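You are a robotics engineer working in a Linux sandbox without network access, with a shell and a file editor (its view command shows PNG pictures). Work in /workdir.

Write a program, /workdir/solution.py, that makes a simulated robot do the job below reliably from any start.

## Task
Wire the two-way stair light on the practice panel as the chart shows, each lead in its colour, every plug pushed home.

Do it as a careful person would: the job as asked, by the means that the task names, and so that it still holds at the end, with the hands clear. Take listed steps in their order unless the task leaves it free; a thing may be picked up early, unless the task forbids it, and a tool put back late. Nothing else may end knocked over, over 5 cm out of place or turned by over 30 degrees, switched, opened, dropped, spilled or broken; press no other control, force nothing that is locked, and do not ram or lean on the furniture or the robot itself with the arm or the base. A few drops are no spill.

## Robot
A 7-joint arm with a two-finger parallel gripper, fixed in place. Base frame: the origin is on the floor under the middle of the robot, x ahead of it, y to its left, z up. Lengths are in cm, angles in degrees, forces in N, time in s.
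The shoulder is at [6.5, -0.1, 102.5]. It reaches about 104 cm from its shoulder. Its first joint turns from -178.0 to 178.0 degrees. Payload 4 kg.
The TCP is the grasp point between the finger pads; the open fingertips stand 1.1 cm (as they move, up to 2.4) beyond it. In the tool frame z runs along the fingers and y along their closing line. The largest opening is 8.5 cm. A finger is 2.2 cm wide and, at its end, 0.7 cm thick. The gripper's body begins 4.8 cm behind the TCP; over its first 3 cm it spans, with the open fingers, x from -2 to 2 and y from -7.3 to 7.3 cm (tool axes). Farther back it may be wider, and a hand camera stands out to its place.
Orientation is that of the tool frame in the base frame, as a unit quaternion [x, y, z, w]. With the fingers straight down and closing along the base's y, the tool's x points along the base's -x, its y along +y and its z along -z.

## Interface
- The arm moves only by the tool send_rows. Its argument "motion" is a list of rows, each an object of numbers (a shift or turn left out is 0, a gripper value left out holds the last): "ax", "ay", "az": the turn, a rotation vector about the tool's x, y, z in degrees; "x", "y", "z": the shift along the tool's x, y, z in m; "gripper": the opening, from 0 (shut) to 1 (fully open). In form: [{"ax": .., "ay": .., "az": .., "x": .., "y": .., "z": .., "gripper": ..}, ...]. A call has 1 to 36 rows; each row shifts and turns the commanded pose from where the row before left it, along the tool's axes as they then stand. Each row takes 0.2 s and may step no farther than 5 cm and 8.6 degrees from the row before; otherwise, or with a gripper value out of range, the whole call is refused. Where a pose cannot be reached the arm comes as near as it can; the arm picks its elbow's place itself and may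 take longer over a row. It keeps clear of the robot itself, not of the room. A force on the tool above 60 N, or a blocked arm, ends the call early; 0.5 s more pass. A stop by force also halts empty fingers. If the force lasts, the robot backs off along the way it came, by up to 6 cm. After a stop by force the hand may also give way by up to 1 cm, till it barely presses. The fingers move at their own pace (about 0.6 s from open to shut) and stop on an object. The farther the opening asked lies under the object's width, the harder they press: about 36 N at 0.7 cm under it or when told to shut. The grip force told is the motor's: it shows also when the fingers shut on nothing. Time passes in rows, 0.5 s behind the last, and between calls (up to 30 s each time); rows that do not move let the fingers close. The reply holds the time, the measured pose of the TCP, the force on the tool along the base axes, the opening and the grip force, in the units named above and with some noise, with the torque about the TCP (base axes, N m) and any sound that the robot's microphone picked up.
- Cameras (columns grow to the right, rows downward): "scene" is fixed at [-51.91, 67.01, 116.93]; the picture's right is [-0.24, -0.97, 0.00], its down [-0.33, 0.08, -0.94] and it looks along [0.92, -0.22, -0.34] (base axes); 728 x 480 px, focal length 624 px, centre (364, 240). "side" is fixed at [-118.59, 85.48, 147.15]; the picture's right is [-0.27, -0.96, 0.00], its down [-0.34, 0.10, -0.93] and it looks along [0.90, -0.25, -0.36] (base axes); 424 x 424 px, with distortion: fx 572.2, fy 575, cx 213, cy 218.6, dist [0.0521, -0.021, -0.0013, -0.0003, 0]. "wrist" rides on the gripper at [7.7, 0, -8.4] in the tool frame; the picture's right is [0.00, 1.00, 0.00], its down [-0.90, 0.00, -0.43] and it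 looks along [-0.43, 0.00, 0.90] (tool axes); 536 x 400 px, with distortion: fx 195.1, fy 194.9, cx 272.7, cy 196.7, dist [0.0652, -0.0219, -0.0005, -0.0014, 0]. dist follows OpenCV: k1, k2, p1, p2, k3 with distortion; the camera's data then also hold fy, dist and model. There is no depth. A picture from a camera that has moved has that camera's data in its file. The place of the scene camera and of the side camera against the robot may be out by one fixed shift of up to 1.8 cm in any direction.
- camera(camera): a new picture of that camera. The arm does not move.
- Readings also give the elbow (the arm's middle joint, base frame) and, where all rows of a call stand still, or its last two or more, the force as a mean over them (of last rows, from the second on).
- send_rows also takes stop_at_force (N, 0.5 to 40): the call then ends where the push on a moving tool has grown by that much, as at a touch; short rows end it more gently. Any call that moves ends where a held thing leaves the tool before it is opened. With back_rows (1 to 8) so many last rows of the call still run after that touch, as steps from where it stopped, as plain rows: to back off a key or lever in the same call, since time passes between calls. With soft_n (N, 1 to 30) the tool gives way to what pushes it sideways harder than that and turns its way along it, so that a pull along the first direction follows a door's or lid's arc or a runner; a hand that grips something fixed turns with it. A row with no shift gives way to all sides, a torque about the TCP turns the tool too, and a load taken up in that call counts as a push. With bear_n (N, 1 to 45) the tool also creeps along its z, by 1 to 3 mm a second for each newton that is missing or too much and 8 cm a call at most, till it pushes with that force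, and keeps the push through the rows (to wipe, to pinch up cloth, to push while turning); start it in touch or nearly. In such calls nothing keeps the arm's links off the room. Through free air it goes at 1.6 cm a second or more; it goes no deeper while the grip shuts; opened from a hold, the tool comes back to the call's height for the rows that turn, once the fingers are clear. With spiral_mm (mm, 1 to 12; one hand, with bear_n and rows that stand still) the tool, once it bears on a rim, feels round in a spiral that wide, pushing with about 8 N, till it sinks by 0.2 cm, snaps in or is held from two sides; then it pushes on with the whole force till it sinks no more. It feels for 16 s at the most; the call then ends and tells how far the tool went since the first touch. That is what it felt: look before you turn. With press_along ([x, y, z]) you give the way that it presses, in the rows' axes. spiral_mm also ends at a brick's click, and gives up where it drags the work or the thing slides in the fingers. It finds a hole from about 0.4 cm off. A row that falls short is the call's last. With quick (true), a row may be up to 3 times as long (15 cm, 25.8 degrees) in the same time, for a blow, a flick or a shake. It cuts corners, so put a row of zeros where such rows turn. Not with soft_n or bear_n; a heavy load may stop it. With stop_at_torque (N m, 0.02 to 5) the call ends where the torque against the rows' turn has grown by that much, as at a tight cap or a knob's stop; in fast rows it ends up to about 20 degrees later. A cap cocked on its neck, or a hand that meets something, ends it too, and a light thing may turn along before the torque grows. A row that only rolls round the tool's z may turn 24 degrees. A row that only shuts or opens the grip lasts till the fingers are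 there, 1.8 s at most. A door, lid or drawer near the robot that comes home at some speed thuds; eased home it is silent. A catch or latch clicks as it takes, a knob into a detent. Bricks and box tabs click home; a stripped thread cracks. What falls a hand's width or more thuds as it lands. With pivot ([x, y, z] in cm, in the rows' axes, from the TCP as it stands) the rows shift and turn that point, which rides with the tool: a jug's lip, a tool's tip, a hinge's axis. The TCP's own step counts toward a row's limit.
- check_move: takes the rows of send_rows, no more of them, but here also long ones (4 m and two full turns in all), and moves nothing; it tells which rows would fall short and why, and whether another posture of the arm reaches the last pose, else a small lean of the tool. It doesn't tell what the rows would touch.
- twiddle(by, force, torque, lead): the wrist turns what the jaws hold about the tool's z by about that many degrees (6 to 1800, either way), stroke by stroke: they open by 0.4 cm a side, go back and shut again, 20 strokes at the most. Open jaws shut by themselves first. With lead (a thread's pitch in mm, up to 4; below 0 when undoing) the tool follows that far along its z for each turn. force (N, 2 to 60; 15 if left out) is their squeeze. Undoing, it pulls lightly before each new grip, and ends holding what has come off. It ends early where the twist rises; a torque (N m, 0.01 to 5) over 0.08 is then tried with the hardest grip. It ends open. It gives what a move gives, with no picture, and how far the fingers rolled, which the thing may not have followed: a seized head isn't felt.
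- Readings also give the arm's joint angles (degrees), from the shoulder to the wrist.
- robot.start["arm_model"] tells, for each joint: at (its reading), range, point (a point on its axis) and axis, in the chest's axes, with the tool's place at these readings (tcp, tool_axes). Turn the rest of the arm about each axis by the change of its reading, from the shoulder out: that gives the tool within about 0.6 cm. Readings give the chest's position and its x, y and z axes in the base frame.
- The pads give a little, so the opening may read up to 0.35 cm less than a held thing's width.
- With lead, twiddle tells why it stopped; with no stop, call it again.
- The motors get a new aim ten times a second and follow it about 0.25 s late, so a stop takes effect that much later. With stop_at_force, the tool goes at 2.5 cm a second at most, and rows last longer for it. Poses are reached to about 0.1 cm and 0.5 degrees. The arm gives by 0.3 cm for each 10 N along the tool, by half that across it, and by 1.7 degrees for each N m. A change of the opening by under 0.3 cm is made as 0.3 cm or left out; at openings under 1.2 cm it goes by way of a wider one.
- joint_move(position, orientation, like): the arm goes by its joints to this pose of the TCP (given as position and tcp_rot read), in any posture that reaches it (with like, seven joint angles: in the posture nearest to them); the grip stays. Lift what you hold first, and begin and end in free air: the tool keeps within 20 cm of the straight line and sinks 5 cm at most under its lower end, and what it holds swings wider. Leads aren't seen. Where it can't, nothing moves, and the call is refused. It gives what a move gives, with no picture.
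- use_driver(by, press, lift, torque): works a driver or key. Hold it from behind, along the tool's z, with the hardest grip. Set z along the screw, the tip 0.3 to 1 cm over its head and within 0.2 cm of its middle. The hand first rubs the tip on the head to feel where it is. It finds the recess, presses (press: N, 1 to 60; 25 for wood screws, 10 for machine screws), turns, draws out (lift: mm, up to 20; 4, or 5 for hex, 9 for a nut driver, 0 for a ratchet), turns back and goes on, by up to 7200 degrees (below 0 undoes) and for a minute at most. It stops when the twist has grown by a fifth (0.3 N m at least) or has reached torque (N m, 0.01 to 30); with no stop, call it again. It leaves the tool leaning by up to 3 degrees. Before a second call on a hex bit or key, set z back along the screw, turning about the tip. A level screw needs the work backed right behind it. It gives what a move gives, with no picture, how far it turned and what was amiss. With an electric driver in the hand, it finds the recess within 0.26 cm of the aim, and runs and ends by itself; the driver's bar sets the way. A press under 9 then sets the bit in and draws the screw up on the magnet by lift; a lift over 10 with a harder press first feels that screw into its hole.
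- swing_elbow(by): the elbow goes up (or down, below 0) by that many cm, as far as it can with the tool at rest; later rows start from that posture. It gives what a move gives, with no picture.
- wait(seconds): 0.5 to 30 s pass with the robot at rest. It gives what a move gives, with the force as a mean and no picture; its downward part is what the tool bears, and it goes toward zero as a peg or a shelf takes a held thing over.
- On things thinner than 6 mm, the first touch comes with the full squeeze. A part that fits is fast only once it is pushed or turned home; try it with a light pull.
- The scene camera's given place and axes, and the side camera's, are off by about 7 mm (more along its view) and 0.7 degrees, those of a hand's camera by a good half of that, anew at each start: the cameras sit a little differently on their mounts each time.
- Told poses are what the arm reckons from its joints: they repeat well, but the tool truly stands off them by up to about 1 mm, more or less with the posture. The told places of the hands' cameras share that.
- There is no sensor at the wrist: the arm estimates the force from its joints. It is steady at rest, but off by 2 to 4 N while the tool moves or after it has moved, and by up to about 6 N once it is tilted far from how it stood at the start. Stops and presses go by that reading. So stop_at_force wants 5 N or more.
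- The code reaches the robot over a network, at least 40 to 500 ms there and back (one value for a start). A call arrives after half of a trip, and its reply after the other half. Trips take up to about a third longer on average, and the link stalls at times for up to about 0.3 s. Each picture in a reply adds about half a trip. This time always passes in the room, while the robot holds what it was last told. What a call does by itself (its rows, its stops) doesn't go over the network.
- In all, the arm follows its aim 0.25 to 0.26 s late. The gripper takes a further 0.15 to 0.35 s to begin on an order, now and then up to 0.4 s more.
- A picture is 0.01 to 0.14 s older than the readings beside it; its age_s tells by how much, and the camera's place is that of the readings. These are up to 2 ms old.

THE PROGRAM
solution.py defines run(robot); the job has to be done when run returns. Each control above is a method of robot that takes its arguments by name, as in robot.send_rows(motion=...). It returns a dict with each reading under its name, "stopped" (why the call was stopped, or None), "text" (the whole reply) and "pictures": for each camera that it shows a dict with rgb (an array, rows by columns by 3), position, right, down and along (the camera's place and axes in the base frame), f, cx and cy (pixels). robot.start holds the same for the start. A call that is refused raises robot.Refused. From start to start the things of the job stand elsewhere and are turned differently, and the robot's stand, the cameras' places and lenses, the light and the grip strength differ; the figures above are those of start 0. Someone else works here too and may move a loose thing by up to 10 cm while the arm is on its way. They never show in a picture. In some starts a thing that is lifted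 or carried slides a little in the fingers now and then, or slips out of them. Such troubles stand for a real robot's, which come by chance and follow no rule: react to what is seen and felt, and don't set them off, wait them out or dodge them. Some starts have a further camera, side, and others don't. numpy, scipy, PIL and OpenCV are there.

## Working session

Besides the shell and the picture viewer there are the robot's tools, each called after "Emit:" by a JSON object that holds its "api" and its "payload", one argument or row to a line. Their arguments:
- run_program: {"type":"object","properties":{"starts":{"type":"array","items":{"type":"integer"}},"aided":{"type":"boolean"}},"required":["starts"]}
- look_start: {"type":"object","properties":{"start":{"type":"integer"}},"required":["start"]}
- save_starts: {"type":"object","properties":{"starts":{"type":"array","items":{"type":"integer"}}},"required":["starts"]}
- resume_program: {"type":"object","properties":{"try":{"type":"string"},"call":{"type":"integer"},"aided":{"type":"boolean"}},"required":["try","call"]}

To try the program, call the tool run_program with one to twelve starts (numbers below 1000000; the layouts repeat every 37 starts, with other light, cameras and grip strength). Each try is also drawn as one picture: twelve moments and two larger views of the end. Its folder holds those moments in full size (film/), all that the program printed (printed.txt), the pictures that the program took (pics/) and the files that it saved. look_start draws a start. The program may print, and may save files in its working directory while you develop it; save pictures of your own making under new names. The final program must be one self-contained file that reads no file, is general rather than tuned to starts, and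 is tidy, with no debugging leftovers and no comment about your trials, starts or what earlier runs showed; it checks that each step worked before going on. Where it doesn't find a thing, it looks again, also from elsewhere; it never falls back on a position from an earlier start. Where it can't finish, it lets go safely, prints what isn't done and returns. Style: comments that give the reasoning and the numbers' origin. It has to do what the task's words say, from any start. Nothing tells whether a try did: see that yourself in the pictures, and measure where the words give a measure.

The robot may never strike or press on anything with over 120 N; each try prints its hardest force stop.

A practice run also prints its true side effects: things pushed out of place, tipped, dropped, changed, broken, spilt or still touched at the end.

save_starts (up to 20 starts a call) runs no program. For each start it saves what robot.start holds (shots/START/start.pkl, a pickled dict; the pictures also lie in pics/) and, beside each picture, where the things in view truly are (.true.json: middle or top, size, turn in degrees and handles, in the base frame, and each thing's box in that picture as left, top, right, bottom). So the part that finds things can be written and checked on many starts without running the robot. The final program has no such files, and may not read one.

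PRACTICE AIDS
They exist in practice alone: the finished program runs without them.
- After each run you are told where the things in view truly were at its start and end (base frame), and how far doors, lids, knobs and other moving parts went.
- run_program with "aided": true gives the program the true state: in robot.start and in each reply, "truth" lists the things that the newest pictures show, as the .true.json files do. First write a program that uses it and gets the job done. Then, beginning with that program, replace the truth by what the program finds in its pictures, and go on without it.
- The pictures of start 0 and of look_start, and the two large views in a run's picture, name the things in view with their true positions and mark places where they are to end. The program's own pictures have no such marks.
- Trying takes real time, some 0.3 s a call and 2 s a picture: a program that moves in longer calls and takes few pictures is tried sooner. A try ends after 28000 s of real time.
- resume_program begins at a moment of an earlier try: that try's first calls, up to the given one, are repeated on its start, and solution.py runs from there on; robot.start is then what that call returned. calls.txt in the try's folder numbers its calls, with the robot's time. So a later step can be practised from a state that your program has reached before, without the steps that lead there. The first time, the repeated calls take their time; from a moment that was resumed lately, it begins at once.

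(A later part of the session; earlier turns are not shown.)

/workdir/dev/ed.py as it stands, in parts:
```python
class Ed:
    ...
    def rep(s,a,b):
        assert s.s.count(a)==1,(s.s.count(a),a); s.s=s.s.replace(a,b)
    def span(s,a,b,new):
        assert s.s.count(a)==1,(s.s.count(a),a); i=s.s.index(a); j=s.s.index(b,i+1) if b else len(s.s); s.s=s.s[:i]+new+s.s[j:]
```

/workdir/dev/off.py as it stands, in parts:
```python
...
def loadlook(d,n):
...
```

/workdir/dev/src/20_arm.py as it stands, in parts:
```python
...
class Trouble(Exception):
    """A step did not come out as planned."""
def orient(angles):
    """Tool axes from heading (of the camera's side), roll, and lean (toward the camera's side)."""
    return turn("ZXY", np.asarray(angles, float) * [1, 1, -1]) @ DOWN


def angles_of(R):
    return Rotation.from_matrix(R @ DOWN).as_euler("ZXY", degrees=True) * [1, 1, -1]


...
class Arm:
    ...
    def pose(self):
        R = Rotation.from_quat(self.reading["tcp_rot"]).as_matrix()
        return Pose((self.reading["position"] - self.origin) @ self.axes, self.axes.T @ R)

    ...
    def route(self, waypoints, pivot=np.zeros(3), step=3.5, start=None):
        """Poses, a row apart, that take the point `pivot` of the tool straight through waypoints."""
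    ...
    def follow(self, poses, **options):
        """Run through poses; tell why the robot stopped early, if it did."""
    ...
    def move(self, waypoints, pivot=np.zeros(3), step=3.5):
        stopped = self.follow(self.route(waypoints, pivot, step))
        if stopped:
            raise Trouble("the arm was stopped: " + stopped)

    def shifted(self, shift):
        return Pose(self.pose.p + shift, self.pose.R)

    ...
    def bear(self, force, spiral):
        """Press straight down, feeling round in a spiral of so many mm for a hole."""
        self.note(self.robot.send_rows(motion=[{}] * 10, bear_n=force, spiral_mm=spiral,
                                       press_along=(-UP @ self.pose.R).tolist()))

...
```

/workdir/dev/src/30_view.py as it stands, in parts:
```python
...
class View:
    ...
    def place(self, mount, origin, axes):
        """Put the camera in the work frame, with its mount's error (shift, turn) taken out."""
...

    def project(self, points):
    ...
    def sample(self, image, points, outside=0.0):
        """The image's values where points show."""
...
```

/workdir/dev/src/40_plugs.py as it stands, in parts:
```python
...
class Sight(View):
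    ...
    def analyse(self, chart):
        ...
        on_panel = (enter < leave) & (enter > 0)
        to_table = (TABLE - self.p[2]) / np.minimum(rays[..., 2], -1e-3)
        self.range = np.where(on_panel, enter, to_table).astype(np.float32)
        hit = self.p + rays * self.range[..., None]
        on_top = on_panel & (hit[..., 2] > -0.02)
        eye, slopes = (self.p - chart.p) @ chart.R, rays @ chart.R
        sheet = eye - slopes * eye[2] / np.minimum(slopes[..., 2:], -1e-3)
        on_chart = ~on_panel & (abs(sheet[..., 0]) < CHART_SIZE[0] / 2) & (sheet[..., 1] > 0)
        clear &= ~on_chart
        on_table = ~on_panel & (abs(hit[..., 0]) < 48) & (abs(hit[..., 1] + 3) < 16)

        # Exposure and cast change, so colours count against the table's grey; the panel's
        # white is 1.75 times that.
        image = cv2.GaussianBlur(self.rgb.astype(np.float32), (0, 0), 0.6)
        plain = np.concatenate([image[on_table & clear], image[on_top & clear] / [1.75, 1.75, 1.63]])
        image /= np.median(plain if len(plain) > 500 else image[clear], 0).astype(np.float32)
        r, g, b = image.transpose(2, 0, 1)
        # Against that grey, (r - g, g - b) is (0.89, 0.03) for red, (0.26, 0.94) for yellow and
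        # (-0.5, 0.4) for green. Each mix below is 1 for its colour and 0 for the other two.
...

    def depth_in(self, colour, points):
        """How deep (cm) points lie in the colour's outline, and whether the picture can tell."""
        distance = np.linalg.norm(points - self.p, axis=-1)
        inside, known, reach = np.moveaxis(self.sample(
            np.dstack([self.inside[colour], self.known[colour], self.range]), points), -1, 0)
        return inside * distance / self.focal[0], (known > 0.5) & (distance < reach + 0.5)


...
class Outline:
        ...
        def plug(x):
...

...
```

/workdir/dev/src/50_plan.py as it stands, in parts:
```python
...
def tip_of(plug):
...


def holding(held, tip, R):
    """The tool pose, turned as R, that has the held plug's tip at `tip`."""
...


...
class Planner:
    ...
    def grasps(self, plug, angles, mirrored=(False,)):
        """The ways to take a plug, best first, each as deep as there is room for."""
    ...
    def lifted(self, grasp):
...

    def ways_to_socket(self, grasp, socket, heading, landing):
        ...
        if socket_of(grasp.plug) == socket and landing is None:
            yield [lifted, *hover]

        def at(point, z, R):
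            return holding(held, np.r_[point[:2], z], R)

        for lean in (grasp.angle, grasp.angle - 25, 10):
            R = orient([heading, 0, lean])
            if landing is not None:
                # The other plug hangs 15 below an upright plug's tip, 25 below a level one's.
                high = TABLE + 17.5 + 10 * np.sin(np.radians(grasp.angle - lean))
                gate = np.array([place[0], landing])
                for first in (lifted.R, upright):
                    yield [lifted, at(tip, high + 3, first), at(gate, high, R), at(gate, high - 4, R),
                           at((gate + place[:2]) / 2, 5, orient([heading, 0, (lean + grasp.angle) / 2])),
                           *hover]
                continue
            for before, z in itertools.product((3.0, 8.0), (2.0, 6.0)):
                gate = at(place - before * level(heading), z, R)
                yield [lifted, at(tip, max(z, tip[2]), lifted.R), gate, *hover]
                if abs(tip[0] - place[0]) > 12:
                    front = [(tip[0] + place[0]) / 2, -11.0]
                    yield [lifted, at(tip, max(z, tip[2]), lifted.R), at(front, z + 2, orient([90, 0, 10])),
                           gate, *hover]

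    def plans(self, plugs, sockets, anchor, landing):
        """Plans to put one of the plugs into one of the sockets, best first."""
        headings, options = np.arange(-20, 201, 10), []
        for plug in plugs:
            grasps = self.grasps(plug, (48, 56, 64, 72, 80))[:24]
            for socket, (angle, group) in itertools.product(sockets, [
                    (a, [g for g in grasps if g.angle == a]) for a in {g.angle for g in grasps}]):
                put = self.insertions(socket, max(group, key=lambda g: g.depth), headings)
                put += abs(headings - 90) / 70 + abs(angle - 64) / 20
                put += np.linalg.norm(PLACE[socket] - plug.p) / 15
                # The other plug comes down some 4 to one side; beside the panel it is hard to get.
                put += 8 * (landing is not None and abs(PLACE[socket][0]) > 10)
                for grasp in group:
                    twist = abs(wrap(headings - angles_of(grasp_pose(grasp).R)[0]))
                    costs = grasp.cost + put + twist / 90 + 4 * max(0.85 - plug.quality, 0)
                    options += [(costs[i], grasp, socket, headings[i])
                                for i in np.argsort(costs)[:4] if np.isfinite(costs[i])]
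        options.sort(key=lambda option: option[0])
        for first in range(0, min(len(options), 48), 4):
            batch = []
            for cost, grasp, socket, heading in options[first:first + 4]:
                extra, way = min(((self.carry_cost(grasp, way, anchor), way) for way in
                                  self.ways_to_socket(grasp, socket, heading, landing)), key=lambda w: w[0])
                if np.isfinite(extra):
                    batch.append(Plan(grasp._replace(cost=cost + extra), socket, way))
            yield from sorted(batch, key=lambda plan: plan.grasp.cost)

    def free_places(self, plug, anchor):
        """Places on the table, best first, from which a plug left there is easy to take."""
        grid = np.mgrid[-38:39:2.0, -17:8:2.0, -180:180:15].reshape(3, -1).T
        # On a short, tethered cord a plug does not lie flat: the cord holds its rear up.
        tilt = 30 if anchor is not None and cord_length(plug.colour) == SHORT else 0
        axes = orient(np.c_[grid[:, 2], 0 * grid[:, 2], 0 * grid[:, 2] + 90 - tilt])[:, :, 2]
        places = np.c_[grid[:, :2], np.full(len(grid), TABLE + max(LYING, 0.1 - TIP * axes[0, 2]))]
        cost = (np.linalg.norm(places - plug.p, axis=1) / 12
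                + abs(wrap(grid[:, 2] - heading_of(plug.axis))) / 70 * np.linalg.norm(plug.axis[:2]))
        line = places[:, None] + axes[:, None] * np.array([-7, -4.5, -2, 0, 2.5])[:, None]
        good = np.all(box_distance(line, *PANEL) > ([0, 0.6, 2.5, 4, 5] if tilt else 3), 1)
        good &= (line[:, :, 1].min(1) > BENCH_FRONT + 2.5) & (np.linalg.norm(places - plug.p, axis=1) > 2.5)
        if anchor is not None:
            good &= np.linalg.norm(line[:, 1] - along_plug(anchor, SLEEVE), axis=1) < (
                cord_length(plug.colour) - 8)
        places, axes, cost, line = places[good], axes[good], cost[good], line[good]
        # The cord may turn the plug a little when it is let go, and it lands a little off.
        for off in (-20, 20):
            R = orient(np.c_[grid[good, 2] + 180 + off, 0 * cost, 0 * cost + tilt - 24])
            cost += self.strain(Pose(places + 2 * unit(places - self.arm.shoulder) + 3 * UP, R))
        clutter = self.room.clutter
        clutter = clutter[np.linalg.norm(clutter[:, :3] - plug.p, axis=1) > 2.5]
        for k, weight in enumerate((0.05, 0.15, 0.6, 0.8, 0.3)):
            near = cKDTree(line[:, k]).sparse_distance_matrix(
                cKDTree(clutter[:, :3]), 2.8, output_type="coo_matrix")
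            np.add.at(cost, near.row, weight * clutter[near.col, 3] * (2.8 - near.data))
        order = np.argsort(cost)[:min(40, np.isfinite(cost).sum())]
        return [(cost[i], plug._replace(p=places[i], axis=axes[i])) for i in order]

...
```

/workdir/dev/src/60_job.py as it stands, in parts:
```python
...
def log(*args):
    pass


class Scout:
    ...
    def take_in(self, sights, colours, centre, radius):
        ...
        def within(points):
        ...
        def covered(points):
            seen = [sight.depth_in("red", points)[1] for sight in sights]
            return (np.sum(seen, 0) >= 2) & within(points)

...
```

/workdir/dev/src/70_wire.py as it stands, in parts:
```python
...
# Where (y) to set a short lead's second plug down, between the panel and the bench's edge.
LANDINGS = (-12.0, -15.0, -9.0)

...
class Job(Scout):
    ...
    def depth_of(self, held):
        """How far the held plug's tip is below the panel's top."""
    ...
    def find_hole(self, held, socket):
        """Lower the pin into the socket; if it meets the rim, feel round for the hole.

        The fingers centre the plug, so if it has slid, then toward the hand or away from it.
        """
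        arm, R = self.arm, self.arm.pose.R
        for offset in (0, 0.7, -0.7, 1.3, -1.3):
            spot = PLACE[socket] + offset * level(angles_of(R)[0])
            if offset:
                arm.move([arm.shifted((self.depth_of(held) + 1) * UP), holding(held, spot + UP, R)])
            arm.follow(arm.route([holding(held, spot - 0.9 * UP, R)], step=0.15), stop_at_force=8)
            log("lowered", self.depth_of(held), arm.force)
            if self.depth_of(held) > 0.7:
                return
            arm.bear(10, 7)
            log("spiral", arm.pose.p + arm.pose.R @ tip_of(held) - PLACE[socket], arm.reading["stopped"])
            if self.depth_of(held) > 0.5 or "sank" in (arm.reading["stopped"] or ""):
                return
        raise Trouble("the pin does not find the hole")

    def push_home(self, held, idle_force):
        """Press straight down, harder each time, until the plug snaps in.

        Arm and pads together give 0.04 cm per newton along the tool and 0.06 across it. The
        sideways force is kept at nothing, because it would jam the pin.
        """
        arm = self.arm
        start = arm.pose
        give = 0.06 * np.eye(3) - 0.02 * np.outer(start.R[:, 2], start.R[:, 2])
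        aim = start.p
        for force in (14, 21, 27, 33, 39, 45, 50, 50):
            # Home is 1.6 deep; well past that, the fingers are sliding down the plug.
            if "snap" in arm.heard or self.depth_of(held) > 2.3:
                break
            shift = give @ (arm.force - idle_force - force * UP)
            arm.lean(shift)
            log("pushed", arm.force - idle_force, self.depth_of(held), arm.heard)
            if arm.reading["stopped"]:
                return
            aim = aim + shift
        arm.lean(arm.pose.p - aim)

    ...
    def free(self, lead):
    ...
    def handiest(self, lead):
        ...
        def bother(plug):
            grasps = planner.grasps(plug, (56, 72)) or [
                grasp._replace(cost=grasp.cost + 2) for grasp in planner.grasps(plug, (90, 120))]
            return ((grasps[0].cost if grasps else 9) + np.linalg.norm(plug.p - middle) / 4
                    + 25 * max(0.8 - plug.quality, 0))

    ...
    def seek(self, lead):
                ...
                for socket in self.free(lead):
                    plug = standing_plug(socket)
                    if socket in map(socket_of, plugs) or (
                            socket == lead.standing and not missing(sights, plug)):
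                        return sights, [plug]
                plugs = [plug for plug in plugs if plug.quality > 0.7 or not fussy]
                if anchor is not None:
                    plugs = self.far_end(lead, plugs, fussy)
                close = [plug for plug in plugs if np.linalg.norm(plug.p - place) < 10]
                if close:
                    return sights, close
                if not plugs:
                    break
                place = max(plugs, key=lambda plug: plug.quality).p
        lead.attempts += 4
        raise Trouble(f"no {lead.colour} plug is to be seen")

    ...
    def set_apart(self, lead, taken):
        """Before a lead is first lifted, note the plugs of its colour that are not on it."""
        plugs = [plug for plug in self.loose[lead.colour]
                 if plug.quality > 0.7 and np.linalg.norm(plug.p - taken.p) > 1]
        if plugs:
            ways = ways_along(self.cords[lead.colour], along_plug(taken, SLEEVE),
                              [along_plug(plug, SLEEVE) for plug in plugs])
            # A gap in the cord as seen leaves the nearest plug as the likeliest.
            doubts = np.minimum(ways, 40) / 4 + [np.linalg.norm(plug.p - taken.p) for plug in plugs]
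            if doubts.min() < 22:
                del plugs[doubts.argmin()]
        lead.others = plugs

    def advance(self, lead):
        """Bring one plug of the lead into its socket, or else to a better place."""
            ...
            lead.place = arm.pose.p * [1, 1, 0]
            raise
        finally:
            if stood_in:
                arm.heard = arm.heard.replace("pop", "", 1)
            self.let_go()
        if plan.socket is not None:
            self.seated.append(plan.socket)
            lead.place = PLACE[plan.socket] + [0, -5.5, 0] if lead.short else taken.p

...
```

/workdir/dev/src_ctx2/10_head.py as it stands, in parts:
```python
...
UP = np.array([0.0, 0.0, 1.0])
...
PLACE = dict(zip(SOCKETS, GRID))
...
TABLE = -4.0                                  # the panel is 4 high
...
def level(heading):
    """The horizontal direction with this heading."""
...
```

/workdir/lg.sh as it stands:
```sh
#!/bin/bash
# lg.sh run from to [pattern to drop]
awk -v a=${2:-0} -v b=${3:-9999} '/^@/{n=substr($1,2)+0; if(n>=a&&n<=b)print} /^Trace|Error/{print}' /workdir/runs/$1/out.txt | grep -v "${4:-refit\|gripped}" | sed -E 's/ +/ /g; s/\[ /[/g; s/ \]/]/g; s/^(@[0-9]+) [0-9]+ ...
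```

View /workdir/v/a.png

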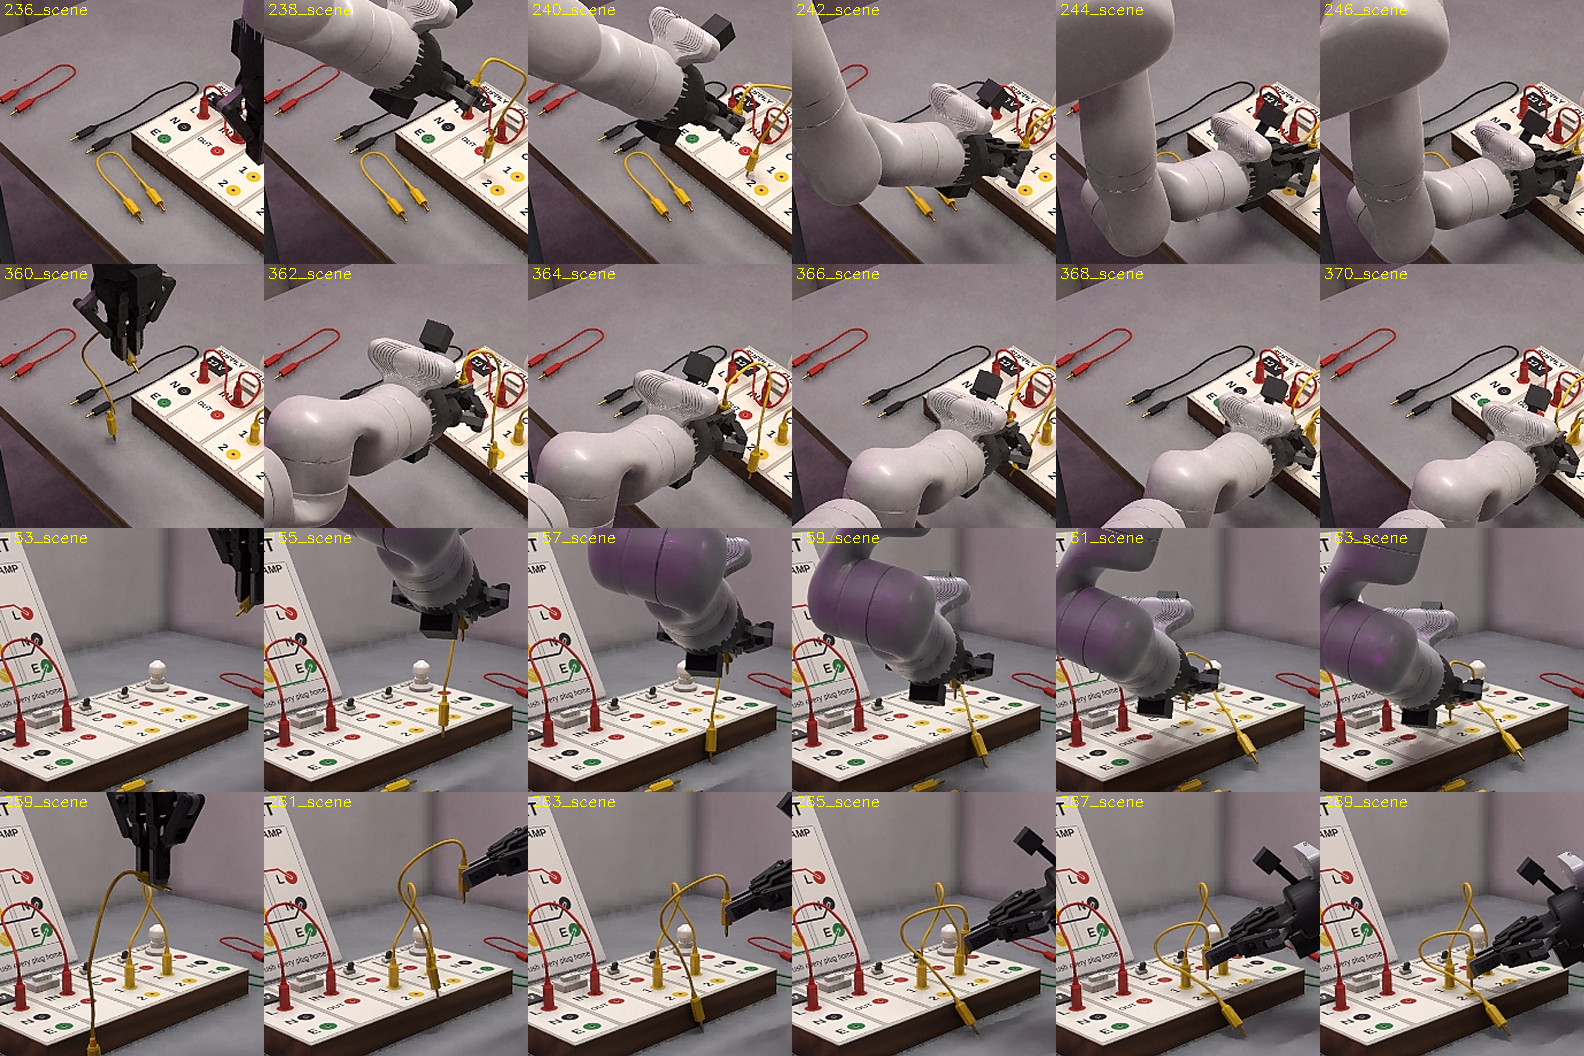

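```bash
cd /workdir/dev; python - <<'E'
from ed import Ed
with Ed('40_plugs.py') as e:
    e.rep("        clear &= ~on_chart\n","        clear &= ~on_chart\n        self.reach = self.range * clear\n")
    e.rep('''    def depth_in(self''','''    def shows(self, points):
        """Whether points lie in the picture, in front of the fingers, the panel and the table."""
        return np.linalg.norm(points - self.p, axis=-1) < self.sample(self.reach, points) + 0.5

    def depth_in(self''')
with Ed('60_job.py') as e:
    e.rep('''            seen = [sight.depth_in("red", points)[1] for sight in sights]
            return (np.sum(seen, 0) >= 2) & within(points)''','''            return (np.sum([sight.shows(points) for sight in sights], 0) >= 2) & within(points)''')
with Ed('50_plan.py') as e:
    e.span("            if landing is not None:\n                # The other plug hangs","            for before, z in",'''            if landing is not None:
                # The cord arches over, so the other plug hangs 7.5 ahead of the hand: 14 below
                # an upright plug's tip, 24 below a level one's.
                spot = np.array([np.clip(place[0], -10, 9), landing, 0])
                gate = spot - 7.5 * level(heading)
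                touch = TABLE + 14 + 10 * np.sin(np.radians(grasp.angle - lean))
                halfway = at((spot + place) / 2 - 2 * level(heading), 5,
                             orient([heading, 0, (lean + 2 * grasp.angle) / 3]))
                for first in (lifted.R, upright):
                    yield [lifted, at(tip, touch + 6.5, first), at(gate, touch + 3.5, R),
                           at(gate, touch - 3, R), halfway, *hover]
                continue
''')
    e.rep("put += 8 * (landing is not None and abs(PLACE[socket][0]) > 10)","put += 3 * (landing is not None and abs(PLACE[socket][0]) > 10)")
    e.rep("# The other plug comes down some 4 to one side; beside the panel it is hard to get.","# From an outer socket the cord may pull the other plug round the panel's corner.")
    e.rep("R = orient(np.c_[grid[good, 2] + 180 + off, 0 * cost, 0 * cost + tilt - 24])","R = orient(grid[good, 2:] * [1, 0, 0] + [180 + off, 0, tilt - 24])")
    e.rep("axes = orient(np.c_[grid[:, 2], 0 * grid[:, 2], 0 * grid[:, 2] + 90 - tilt])[:, :, 2]","axes = orient(grid[:, 2:] * [1, 0, 0] + [0, 0, 90 - tilt])[:, :, 2]")
with Ed('70_wire.py') as e:
    e.rep("LANDINGS = (-12.0, -15.0, -9.0)","LANDINGS = (-12.0, -14.5, -10.0)")
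    e.span("        for offset in (0, 0.7","        raise Trouble(\"the pin does",'''        for offset in (0, 0, 0.7, -0.7, 1.3, -1.3):
            spot = PLACE[socket] + offset * level(angles_of(R)[0])
            if self.depth_of(held) > -0.4:
                arm.move([arm.shifted((self.depth_of(held) + 0.7) * UP),
                          holding(held, spot + 0.7 * UP, R)])
            arm.follow(arm.route([holding(held, spot - 0.9 * UP, R)], step=0.15), stop_at_force=8)
            log("lowered", self.depth_of(held), arm.force)
            if self.depth_of(held) < 0.7:
                arm.bear(10, 7)
                log("spiral", arm.pose.p + arm.pose.R @ tip_of(held) - PLACE[socket], arm.reading["stopped"])
            if self.depth_of(held) > 0.45:
                return
''')
    e.rep("self.depth_of(held) > 2.3:","self.depth_of(held) > 1.85:")
    e.rep("(grasps[0].cost if grasps else 9)","(grasps[0].cost if grasps else 15)")
    e.rep("np.linalg.norm(plug.p - place) < 10]","np.linalg.norm(plug.p - place) < 12]")
    e.rep('''        lead.others = plugs

''','''        waiting = sum(len(self.free(other)) for other in self.leads
                      if other.colour == lead.colour and other is not lead)
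        lead.others = sorted(plugs, key=lambda plug: -plug.quality)[:waiting]

''')
    e.rep("lead.place = PLACE[plan.socket] + [0, -5.5, 0] if lead.short else taken.p","lead.place = PLACE[plan.socket] * [0.8, 0, 0] + [0, -7, -1] if lead.short else taken.p")
E
cd ..; sh build.sh; awk '/#73[0-9] |#74[01] /' runs/011_start6/out.txt | sed -E 's/ +/ /g' | cut -c1-200
```

```text
 #730 check every row is in reach
 #731 send_ 16 t 1617.6 p [47.32, -30.96, 89.52] F [0.0, -3.0, -3.7] w 2.8 q [-31, 28, 8, 103, -6, 35, 6] 
 #732 camera {'camera': 'wrist'} real 1146
 #733 check every row is in reach
 #734 send_ 7 t 1621.3 p [31.74, -32.9, 87.58] F [2.1, -1.3, -3.8] w 2.8 q [-132, 62, -67, 133, 18, 0, 64] 
 #735 camera {'camera': 'wrist'} real 1149
 #736 swing 0 t 1627.3 p [31.68, -33.86, 87.5] F [1.4, 0.3, 0.4] w 2.8 q [-126, 53, -55, 134, 82, -14, -1] 
 #737 check every row is in reach
 #738 send_ 4 t 1629.6 p [43.01, -29.96, 87.12] F [0.7, -2.0, -1.8] w 2.8 q [-77, 30, -39, 123, 41, 8, -13] 
 #739 send_ 3 t 1631.1 p [42.91, -29.98, 96.72] F [0.1, -2.7, -0.2] w 2.8 q [-96, 26, -65, 115, 29, 27, -3] 
 #740 send_ 2 t 1632.3 p [42.88, -30.05, 101.6] F [1.8, -1.5, -2.7] w 2.8 q [-104, 24, -74, 109, 24, 36, 1] 
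 #741 joint 0 t 1636.5 p [39.56, -28.41, 102.0] F [0.6, -3.3, -3.7] w 2.8 q [-42, 19, -2, 88, 0, 73, 0] 
```

Emit:
{"api": "run_program", "payload": {
  "starts": [0,1,2,3,14,20]
}}

```text
start 0: the program ran to its end; ended at 1399 s after 661 calls; force stops 0; side effects: none; picture: runs/012_start0/film.png
truly, at the start (base frame, cm): red patch lead middle [15.4, 66.3, 74.3]; red patch plug middle [9.6, 59.7, 74.6], turned -28.0 degrees; red patch plug middle [13.1, 57.8, 74.6], turned -28.0 degrees; red patch lead middle [18.3, 78.5, 74.3]; red patch plug middle [9.5, 78.6, 74.6], turned -78.0 degrees; red patch plug middle [10.4, 74.7, 74.6], turned -78.0 degrees; red patch lead middle [74.5, 22.3, 74.3]; red patch plug middle [66.0, 19.7, 74.6], turned -60.0 degrees; red patch plug middle [68.0, 16.3, 74.6], turned -60.0 degrees; yellow patch lead middle [16.4, 48.6, 74.3]; yellow patch plug middle [23.5, 44.2, 74.6], turned 72.0 degrees; yellow patch plug middle [24.7, 48.0, 74.6], turned 72.0 degrees; yellow patch lead middle [35.9, 30.6, 74.3]; yellow patch plug middle [32.7, 38.2, 74.6], turned -143.0 degrees; yellow patch plug middle [29.5, 35.8, 74.6], turned -143.0 degrees; black patch lead middle [30.9, 68.4, 74.3]
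truly, at the end (base frame, cm): red patch lead middle [41.1, 55.0, 87.4]; red patch plug middle [42.3, 52.0, 79.2], turned 167.0 degrees; red patch plug middle [37.1, 57.3, 79.3], turned -84.0 degrees; red patch lead middle [44.3, 50.1, 85.8]; red patch plug middle [47.5, 46.8, 79.2], turned -42.0 degrees; red patch plug middle [39.3, 49.1, 79.2], turned -65.0 degrees; red patch lead middle [56.2, 40.6, 87.3]; red patch plug middle [52.8, 41.6, 79.2], turned -34.0 degrees; red patch plug middle [58.0, 36.3, 79.2], turned -13.0 degrees; yellow patch lead middle [45.3, 41.3, 85.4]; yellow patch plug middle [41.6, 40.9, 79.2], turned 6.0 degrees; yellow patch plug middle [46.8, 35.6, 79.2], turned 11.0 degrees; yellow patch lead middle [49.3, 39.8, 81.3]; yellow patch plug middle [44.6, 43.8, 79.2], turned -78.0 degrees; yellow patch plug middle [49.8, 38.6, 79.4], turned -17.0 degrees; black patch lead middle [41.1, 44.2, 82.4]
All 14 plugs are home.

start 1: the program ran to its end; ended at 1259 s after 596 calls; force stops 0; side effects: none; picture: runs/012_start1/film.png
truly, at the start (base frame, cm): red patch lead middle [39.2, 62.4, 74.3]; red patch plug middle [33.5, 55.7, 74.6], turned -27.0 degrees; red patch plug middle [37.1, 53.9, 74.6], turned -27.0 degrees; red patch lead middle [27.2, 62.8, 74.3]; red patch plug middle [19.7, 58.1, 74.6], turned -44.0 degrees; red patch plug middle [22.6, 55.3, 74.6], turned -44.0 degrees; red patch lead middle [80.4, 5.4, 74.3]; red patch plug middle [72.7, 1.1, 74.6], turned -48.0 degrees; red patch plug middle [75.3, -1.8, 74.6], turned -48.0 degrees; yellow patch lead middle [42.1, 34.3, 74.3]; yellow patch plug middle [46.2, 27.1, 74.6], turned 44.0 degrees; yellow patch plug middle [49.1, 29.9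, 74.6], turned 44.0 degrees; yellow patch lead middle [64.4, 12.6, 74.3]; yellow patch plug middle [57.9, 17.8, 74.6], turned -115.0 degrees; yellow patch plug middle [56.2, 14.2, 74.6], turned -115.0 degrees; black patch lead middle [47.6, 51.0, 74.3]
truly, at the end (base frame, cm): red patch lead middle [58.1, 43.9, 87.6]; red patch plug middle [60.0, 41.4, 79.3], turned 117.0 degrees; red patch plug middle [54.7, 46.7, 79.2], turned -84.0 degrees; red patch lead middle [61.9, 39.4, 86.1]; red patch plug middle [65.2, 36.2, 79.2], turned -22.0 degrees; red patch plug middle [57.0, 38.5, 79.2], turned -43.0 degrees; red patch lead middle [71.9, 30.6, 81.5]; red patch plug middle [75.7, 25.7, 79.3], turned -54.0 degrees; red patch plug middle [70.4, 31.0, 79.2], turned -123.0 degrees; yellow patch lead middle [64.5, 30.3, 83.9]; yellow patch plug middle [59.3, 30.2, 79.2], turned -7.0 degrees; yellow patch plug middle [64.5, 25.0, 79.2], turned -35.0 degrees; yellow patch lead middle [66.1, 32.0, 85.9]; yellow patch plug middle [67.5, 28.0, 79.2], turned -44.0 degrees; yellow patch plug middle [62.2, 33.2, 79.2], turned -51.0 degrees; black patch lead middle [60.2, 34.9, 83.0]
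switch A 2 to switch B 2: the plug did not snap home
All 14 plugs are home.

start 2: the program ran to its end; ended at 1144 s after 558 calls; force stops 0; side effects: none; picture: runs/012_start2/film.png
truly, at the start (base frame, cm): red patch lead middle [36.8, 62.8, 74.3]; red patch plug middle [28.6, 59.4, 74.6], turned -55.0 degrees; red patch plug middle [30.9, 56.2, 74.6], turned -55.0 degrees; red patch lead middle [41.6, 71.0, 74.3]; red patch plug middle [32.9, 69.6, 74.6], turned -68.0 degrees; red patch plug middle [34.4, 65.9, 74.6], turned -68.0 degrees; red patch lead middle [83.4, 5.9, 74.3]; red patch plug middle [75.4, 2.3, 74.6], turned -53.0 degrees; red patch plug middle [77.8, -0.8, 74.6], turned -53.0 degrees; yellow patch lead middle [36.9, 35.6, 74.3]; yellow patch plug middle [39.5, 27.7, 74.6], turned 32.0 degrees; yellow patch plug middle [42.8, 29.8, 74.6], turned 32.0 degrees; yellow patch lead middle [52.7, 11.5, 74.3]; yellow patch plug middle [51.2, 19.7, 74.6], turned -156.0 degrees; yellow patch plug middle [47.6, 18.1, 74.6], turned -156.0 degrees; black patch lead middle [36.4, 51.1, 74.3]
truly, at the end (base frame, cm): red patch lead middle [52.9, 46.5, 85.6]; red patch plug middle [47.7, 46.7, 79.2], turned -42.0 degrees; red patch plug middle [52.9, 41.4, 79.2], turned -60.0 degrees; red patch lead middle [55.0, 39.9, 85.3]; red patch plug middle [58.1, 36.2, 79.2], turned -51.0 degrees; red patch plug middle [49.9, 38.5, 79.2], turned -75.0 degrees; red patch lead middle [68.4, 28.2, 83.4]; red patch plug middle [63.4, 31.0, 79.2], turned -25.0 degrees; red patch plug middle [68.6, 25.8, 79.2], turned 0.0 degrees; yellow patch lead middle [56.8, 30.0, 85.8]; yellow patch plug middle [52.2, 30.3, 79.2], turned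 -13.0 degrees; yellow patch plug middle [57.4, 25.0, 79.2], turned -22.0 degrees; yellow patch lead middle [58.9, 32.1, 86.7]; yellow patch plug middle [55.2, 33.2, 79.2], turned -36.0 degrees; yellow patch plug middle [60.4, 28.0, 79.2], turned -45.0 degrees; black patch lead middle [52.1, 33.8, 83.5]
All 14 plugs are home.

start 3: the program ran to its end; ended at 1215 s after 541 calls; force stops 0; side effects: none; picture: runs/012_start3/film.png
truly, at the start (base frame, cm): red patch lead middle [29.8, 60.6, 74.3]; red patch plug middle [22.4, 55.7, 74.6], turned -43.0 degrees; red patch plug middle [25.3, 53.0, 74.6], turned -43.0 degrees; red patch lead middle [14.3, 69.0, 74.3]; red patch plug middle [10.6, 60.9, 74.6], turned -11.0 degrees; red patch plug middle [14.5, 60.1, 74.6], turned -11.0 degrees; red patch lead middle [69.9, 3.0, 74.3]; red patch plug middle [61.5, 0.1, 74.6], turned -58.0 degrees; red patch plug middle [63.7, -3.3, 74.6], turned -58.0 degrees; yellow patch lead middle [24.4, 35.9, 74.3]; yellow patch plug middle [29.2, 29.4, 74.6], turned 59.0 degrees; yellow patch plug middle [31.2, 32.8, 74.6], turned 59.0 degrees; yellow patch lead middle [49.0, 12.6, 74.3]; yellow patch plug middle [45.3, 20.1, 74.6], turned -140.0 degrees; yellow patch plug middle [42.3, 17.5, 74.6], turned -140.0 degrees; black patch lead middle [29.2, 49.8, 74.3]
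truly, at the end (base frame, cm): red patch lead middle [44.6, 44.7, 87.4]; red patch plug middle [40.6, 46.7, 79.2], turned -84.0 degrees; red patch plug middle [45.8, 41.4, 79.2], turned -65.0 degrees; red patch lead middle [47.4, 39.0, 86.5]; red patch plug middle [51.1, 36.2, 79.2], turned -27.0 degrees; red patch plug middle [42.9, 38.5, 79.2], turned -6.0 degrees; red patch lead middle [61.0, 30.1, 86.7]; red patch plug middle [56.3, 31.0, 79.2], turned -35.0 degrees; red patch plug middle [61.5, 25.7, 79.2], turned -47.0 degrees; yellow patch lead middle [52.7, 32.3, 85.9]; yellow patch plug middle [48.1, 33.2, 79.4], turned -4.0 degrees; yellow patch plug middle [53.3, 28.0, 79.2], turned 20.0 degrees; yellow patch lead middle [48.6, 29.3, 85.6]; yellow patch plug middle [45.1, 30.3, 79.2], turned -108.0 degrees; yellow patch plug middle [50.3, 25.0, 79.2], turned -107.0 degrees; black patch lead middle [45.2, 33.7, 83.4]
All 14 plugs are home.

start 14: the program ran to its end; ended at 1091 s after 539 calls; force stops 0; side effects: none; picture: runs/012_start14/film.png
truly, at the start (base frame, cm): red patch lead middle [32.1, 61.5, 74.3]; red patch plug middle [23.4, 59.7, 74.6], turned -65.0 degrees; red patch plug middle [25.1, 56.1, 74.6], turned -65.0 degrees; red patch lead middle [19.8, 54.0, 74.3]; red patch plug middle [13.1, 50.4, 74.6], turned -67.0 degrees; red patch plug middle [14.6, 46.7, 74.6], turned -67.0 degrees; red patch lead middle [80.2, 13.6, 74.3]; red patch plug middle [71.6, 11.7, 74.6], turned -64.0 degrees; red patch plug middle [73.3, 8.1, 74.6], turned -64.0 degrees; yellow patch lead middle [28.1, 37.4, 74.3]; yellow patch plug middle [31.8, 29.9, 74.6], turned 40.0 degrees; yellow patch plug middle [34.8,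 32.5, 74.6], turned 40.0 degrees; yellow patch lead middle [47.4, 14.6, 74.3]; yellow patch plug middle [43.3, 21.8, 74.6], turned -137.0 degrees; yellow patch plug middle [40.4, 19.1, 74.6], turned -137.0 degrees; black patch lead middle [27.8, 48.7, 74.3]
truly, at the end (base frame, cm): red patch lead middle [43.7, 43.7, 87.6]; red patch plug middle [45.8, 41.4, 79.2], turned 143.0 degrees; red patch plug middle [40.6, 46.7, 79.2], turned -85.0 degrees; red patch lead middle [48.1, 40.3, 85.8]; red patch plug middle [42.9, 38.5, 79.2], turned -84.0 degrees; red patch plug middle [51.1, 36.2, 79.3], turned -67.0 degrees; red patch lead middle [60.0, 29.8, 81.9]; red patch plug middle [61.5, 25.7, 79.2], turned -15.0 degrees; red patch plug middle [56.3, 31.0, 79.2], turned 50.0 degrees; yellow patch lead middle [49.2, 30.3, 85.8]; yellow patch plug middle [45.1, 30.3, 79.2], turned -6.0 degrees; yellow patch plug middle [50.3, 25.0, 79.2], turned 18.0 degrees; yellow patch lead middle [51.9, 29.5, 85.8]; yellow patch plug middle [48.1, 33.2, 79.2], turned -105.0 degrees; yellow patch plug middle [53.3, 28.0, 79.2], turned -95.0 degrees; black patch lead middle [44.6, 33.1, 82.5]
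All 14 plugs are home.

start 20: the program ran to its end; ended at 1199 s after 568 calls; force stops 0; side effects: none; picture: runs/012_start20/film.png
truly, at the start (base frame, cm): red patch lead middle [41.9, 58.1, 74.3]; red patch plug middle [33.5, 55.5, 74.6], turned -60.0 degrees; red patch plug middle [35.5, 52.0, 74.6], turned -60.0 degrees; red patch lead middle [27.6, 59.2, 74.3]; red patch plug middle [21.0, 53.3, 74.6], turned -35.0 degrees; red patch plug middle [24.3, 51.0, 74.6], turned -35.0 degrees; red patch lead middle [90.7, 16.7, 74.3]; red patch plug middle [85.1, 9.8, 74.6], turned -26.0 degrees; red patch plug middle [88.7, 8.1, 74.6], turned -26.0 degrees; yellow patch lead middle [42.0, 36.6, 74.3]; yellow patch plug middle [45.0, 28.8, 74.6], turned 36.0 degrees; yellow patch plug middle [48.2, 31.2, 74.6], turned 36.0 degrees; yellow patch lead middle [66.4, 9.0, 74.3]; yellow patch plug middle [63.6, 16.8, 74.6], turned -146.0 degrees; yellow patch plug middle [60.3, 14.6, 74.6], turned -146.0 degrees; black patch lead middle [46.2, 53.0, 74.3]
truly, at the end (base frame, cm): red patch lead middle [61.9, 39.4, 86.1]; red patch plug middle [65.2, 36.2, 79.2], turned -26.0 degrees; red patch plug middle [57.0, 38.5, 79.2], turned -44.0 degrees; red patch lead middle [58.9, 46.1, 86.9]; red patch plug middle [54.8, 46.7, 79.2], turned -35.0 degrees; red patch plug middle [60.0, 41.4, 79.2], turned -45.0 degrees; red patch lead middle [75.7, 30.6, 85.9]; red patch plug middle [70.4, 31.0, 79.2], turned -40.0 degrees; red patch plug middle [75.7, 25.7, 79.2], turned -43.0 degrees; yellow patch lead middle [64.1, 30.1, 85.5]; yellow patch plug middle [59.3, 30.3, 79.2], turned -26.0 degrees; yellow patch plug middle [64.5,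 25.0, 79.2], turned -35.0 degrees; yellow patch lead middle [66.2, 32.2, 86.6]; yellow patch plug middle [62.2, 33.2, 79.3], turned -32.0 degrees; yellow patch plug middle [67.5, 28.0, 79.2], turned -45.0 degrees; black patch lead middle [58.7, 33.5, 82.6]
lamp E to supply E: the plug did not arrive: it fell short
All 14 plugs are home.
```

```bash
cd /workdir; for s in 0 3; do echo == $s; W=140 ./lg.sh 012_start$s 0 9999 'refit\|gripped\|gaps\|found' | awk '/switch [AB] [12]/{p=1} /supply N|lamp N/{p=0} p'; done; ls runs/012_start0; cat runs/012_start0/printed.txt | tail -5
```

```text
== 0
@289 plan c7.4 y[-4.5 -12.4 -3.3][-0.99 0.14 0] q0.89 a64 d0.5 m0 pick[-8 0 -26] -> switch A 1 [-1.1 -1.9 4.8] [60 0 64] n7
@298 lowered 0.46 [1.13 -4.39 7.2]
@299 spiral [0.07 0.06 -1.03] None
@300 pushed [-1.63 -2.05 14.4] 1.04 
@301 pushed [-0.85 -2.54 18.6] 1.12 
@302 pushed [-0.28 0.99 23.3] 1.12 
@303 pushed [0 1.56 25.3] 1.57 heard: snap
@320 plan c6.2 y[4 -8 -0.8][0.32 0.58 0.75] q0.94 a120 d0.5 m0 pick[-91 -23 -24] -> None [5.9 -15 -0.9] [180 0 60] n4
@343 plan c8.0 y[6.1 -10.5 -3.3][0.24 0.97 0] q0.86 a64 d0.5 m0 pick[-104 0 -26] -> switch B 1 [8.5 -1.9 4.8] [120 0 64] n5
@357 lowered 0.51 [1.49 1.06 7.4]
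@358 spiral [0.03 0.08 -0.95] stopped in row 10: it sank and bears again, or is held from two sides
@359 pushed [-0.14 0.71 11.2] 0.98 
@360 pushed [0.35 0.07 18.2] 1.10 
@361 pushed [0.71 0.14 22.1] 1.28 
@362 pushed [0.14 1.84 29.9] 1.38 
@363 pushed [-1.06 2.9 37.5] 1.44 
@364 pushed [0 0.57 41.5] 1.48 
@365 pushed [0.85 -0.43 46.7] 1.61 heard: snap
@383 plan c8.4 y[-15.2 -14.7 -3.3][0.89 0.46 0] q0.86 a64 d0.5 m0 pick[-152 0 -26] -> switch A 2 [1.6 -5.6 4.8] [140 0 64] n7
@391 lowered 0.76 [2.05 1.48 3.5]
@392 pushed [-1.41 -0.56 8.7] 1.03 
@393 pushed [-0.64 -0.78 10.6] 1.49 heard: snap
@408 plan c4.0 y[1.9 -9.9 -1.9][0.13 -0.79 -0.59] q0.96 a64 d1.1 m0 pick[99 0 11] -> switch B 2 [8.2 -5.5 4.8] [120 0 64] n5
@416 lowered 0.77 [1.98 -0.43 5.2]
@417 pushed [0.14 -1.13 11.3] 0.84 
@418 pushed [0.28 -1.84 20.6] 0.92 
@419 pushed [0.99 -0.71 27.6] 0.93 
@420 pushed [-3.11 2.83 21.7] 1.46 heard: snap
@435 plan c5.1 b[-22.5 -4.8 -3.3][0.22 -0.98 0] q0.82 a90 d0.5 m0 pick[102 0 -0] -> None [-22.1 -8.8 -1.2] [105 0 -0] n4
@458 plan c2.2 b[-26.4 -5.7 -3.3][0.26 -0.97 0] q0.87 a90 d0.5 m0 pick[105 0 -0] -> None [-26.1 -10.8 -1.2] [105 0 -0] n4
== 3
@280 plan c7.0 y[-10.6 -16.1 -3.3][0.97 0.26 0] q0.85 a64 d0.5 m0 pick[-165 0 -26] -> switch A 1 [1.4 -1.6 4.8] [130 0 64] n7
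@290 lowered 0.66 [4.03 -2.47 3.9]
@291 spiral [-0.09 0 -1.63] stopped in row 10: it sank and bears again, or is held from two sides
@308 plan c3.2 y[2.2 -9 -1.3][-0.02 -0.77 -0.64] q0.93 a64 d1.1 m0 pick[88 0 14] -> switch B 1 [7.9 -1.4 4.8] [110 0 64] n5
@316 lowered 0.59 [4.74 -3.6 8.2]
@317 spiral [-0.08 -0.03 -1.04] stopped in row 10: it sank and bears again, or is held from two sides
@318 pushed [-0.28 -0.14 11.8] 1.09 
@319 pushed [0.21 2.9 18.2] 1.16 
@320 pushed [0.85 -0.85 26.5] 1.22 
@321 pushed [0.28 1.7 23] 1.73 heard: snap
@339 plan c8.7 y[7 -15.2 -3.3][-1 0.1 0] q0.86 a72 d0.5 m0 pick[-6 0 -18] -> switch B 2 [5.6 -5.3 4.5] [30 0 72] n7
@351 lowered 0.59 [1.56 1.13 5.6]
@352 spiral [-0.11 0 -1.09] stopped in row 10: it sank and bears again, or is held from two sides
@353 pushed [-0.35 -0.78 8.3] 1.36 
@354 pushed [0.35 0.35 16.7] 1.61 heard: snap
@373 plan c2.7 y[10.6 -9.1 -1.6][-0.11 -0.69 -0.71] q0.96 a64 d1.1 m0 pick[89 8 20] -> switch A 2 [0.8 -5.5 4.8] [120 0 64] n5
@385 lowered 0.61 [5.59 -4.45 7.9]
@386 spiral [-0.06 -0.04 -1.1] stopped in row 10: it sank and bears again, or is held from two sides
@387 pushed [0.92 -0.35 14.3] 1.16 
@388 pushed [-0.14 1.56 20.7] 1.24 
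@389 pushed [-0.35 0.07 28.3] 1.27 
@390 pushed [-0.99 0.57 23.5] 1.69 heard: snap
calls.txt
film
film.png
look040.pkl
look052.pkl
look081.pkl
look112.pkl
look135.pkl
look166.pkl
look203.pkl
look225.pkl
look256.pkl
look289.pkl
look320.pkl
look343.pkl
look383.pkl
look408.pkl
look435.pkl
look458.pkl
look481.pkl
look519.pkl
look544.pkl
look567.pkl
look597.pkl
look623.pkl
look658.pkl
out.txt
pics
printed.txt
rec.pkl
solution.py
All 14 plugs are home.
```

```bash
cd /workdir; python - <<'E'
import glob,os
fs=[sorted(glob.glob(f'/workdir/runs/012_start{s}/film/11_*'))[0] for s in (0,1,2,3,14,20)]
os.system('python mo.py v/a.png 3 1.5 170,100,520,350 '+' '.join(fs))
E
```

```text
(no output)
```

View /workdir/v/a.png

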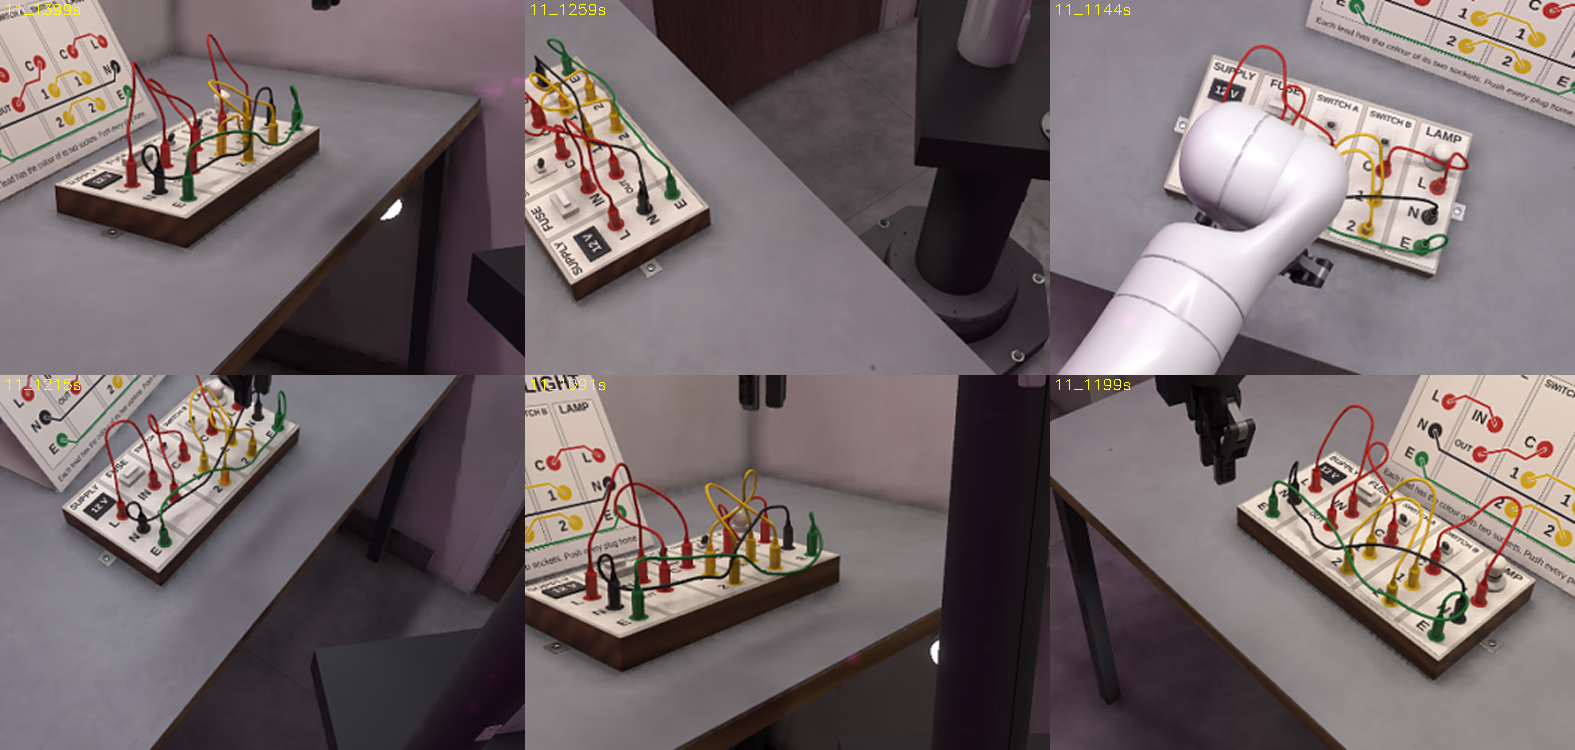

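```bash
cd /workdir/dev; cat > crop.py <<'E'
# crop.py run look x,y,z half out : crops of all views of a look round a panel-frame point
from off import *
run,ns,pt,half=sys.argv[1],sys.argv[2],np.array([float(v) for v in sys.argv[3].split(',')]),float(sys.argv[4])
rows=[]
for n in ns.split(','):
    job,vs,L=loadlook(run,int(n)); t=[]
    for v in vs[:5]:
        c=v.project(pt); r=half*v.focal[0]/np.linalg.norm(pt-v.p); k=170/r
        t.append(cv2.warpAffine(v.rgb[...,::-1],np.array([[k,0,170-k*c[0]],[0,k,170-k*c[1]]]),(340,340),flags=cv2.INTER_CUBIC))
    while len(t)<5: t.append(np.zeros((340,340,3),np.uint8))
    rows.append(np.hstack(t))
im=np.vstack(rows); 
while not im[:,-340:].any(): im=im[:,:-340]
cv2.imwrite('/workdir/v/a.png',im)
E
python crop.py 012_start0 343,408 6,-2,1 10; cd ..; for s in 1 20; do n=$(grep -o "^@[0-9]* [0-9]*s trouble" runs/012_start$s/out.txt | head -1 | sed 's/@\([0-9]*\).*/\1/'); W=170 ./lg.sh 012_start$s $((n-22)) $((n+45)) 'gaps\|refit'; echo; done
```

```text
@358 gripped 1.28 [-0.03 0.01 -0.01]
@360 lowered 0.03 [-0.28 0.42 0.2]
@361 spiral [-0.14 0.56 -0.48] stopped in row 10: it sank and bears again, or is held from two sides
@362 pushed [-0.71 0.14 10.7] 0.49 
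@363 pushed [0.14 -1.13 19.4] 0.49 
@364 pushed [0.99 0.42 24.2] 0.51 
@365 pushed [0.92 1.2 31.3] 0.53 
@366 pushed [0.14 0.99 33.9] 0.70 
@367 pushed [-0.64 -2.05 24.8] 2.04 
@370 trouble the plug did not snap home
@391 found [switch A 2 | switch B 2] [0.78 -6.14 0] [y[2.6 -9.3 -2.1][-0.22 -0.71 -0.67] q0.95 | y[0.1 -4.1 1.1][0.01 0.04 -1] q0.63]
@391 plan c0.9 y[0 -4.2 1.6][0 0 -1] q1.00 a64 d1.1 m0 pick[42 0 64] -> switch A 2 [-0.8 -5.5 4.8] [60 0 64] n3
@398 gripped 1.40 [-0.06 -0.05 0.02]
@400 lowered 0.46 [-0.85 -2.26 5.9]
@401 spiral [0.01 0.01 -1.03] stopped in row 10: it sank and bears again, or is held from two sides
@402 pushed [-1.56 -4.24 12.4] 1.04 
@403 pushed [0.21 -1.06 15.8] 1.11 
@404 pushed [0.64 -0.07 19.5] 1.51 heard: snap

@453 found [lamp E | supply E] [23.24 -10.36 -3.32] [g[26.5 -12.1 -3.3][-0.4 -0.92 0] q0.91 | g[23.2 -10.3 -3.3][-0.44 -0.9 0] q0.88]
@453 plan c5.8 g[26.5 -12.1 -3.3][-0.4 -0.92 0] q0.91 a90 d0.5 m0 pick[67 0 -0] -> None [18.2 -16.9 -1.2] [30 0 -0] n4
@459 gripped 1.29 [0.04 0.07 0.03]
@463 trouble the plug did not arrive: it fell short
@475 found [lamp E | supply E] [26.75 -11.95 -0] [g[21.9 -10.6 -3.3][-0.59 -0.8 0] q0.91 | g[26.6 -12.2 -3.3][-0.49 -0.87 0] q0.89]
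@475 plan c7.5 g[21.9 -10.6 -3.3][-0.59 -0.8 0] q0.91 a80 d0.5 m0 pick[54 0 -10] -> lamp E [14.8 -6.3 4.2] [90 0 80] n5
@482 gripped 1.29 [0.07 0.04 -0.02]
@484 lowered 0.55 [2.33 0.35 6.6]
@485 spiral [0.06 0.03 -1.07] stopped in row 10: it sank and bears again, or is held from two sides
@486 pushed [-0.14 -1.27 11.7] 1.08 
@487 pushed [0.21 2.19 18.1] 1.22 
@488 pushed [-0.71 -0.71 19.6] 1.60 heard: snap
```

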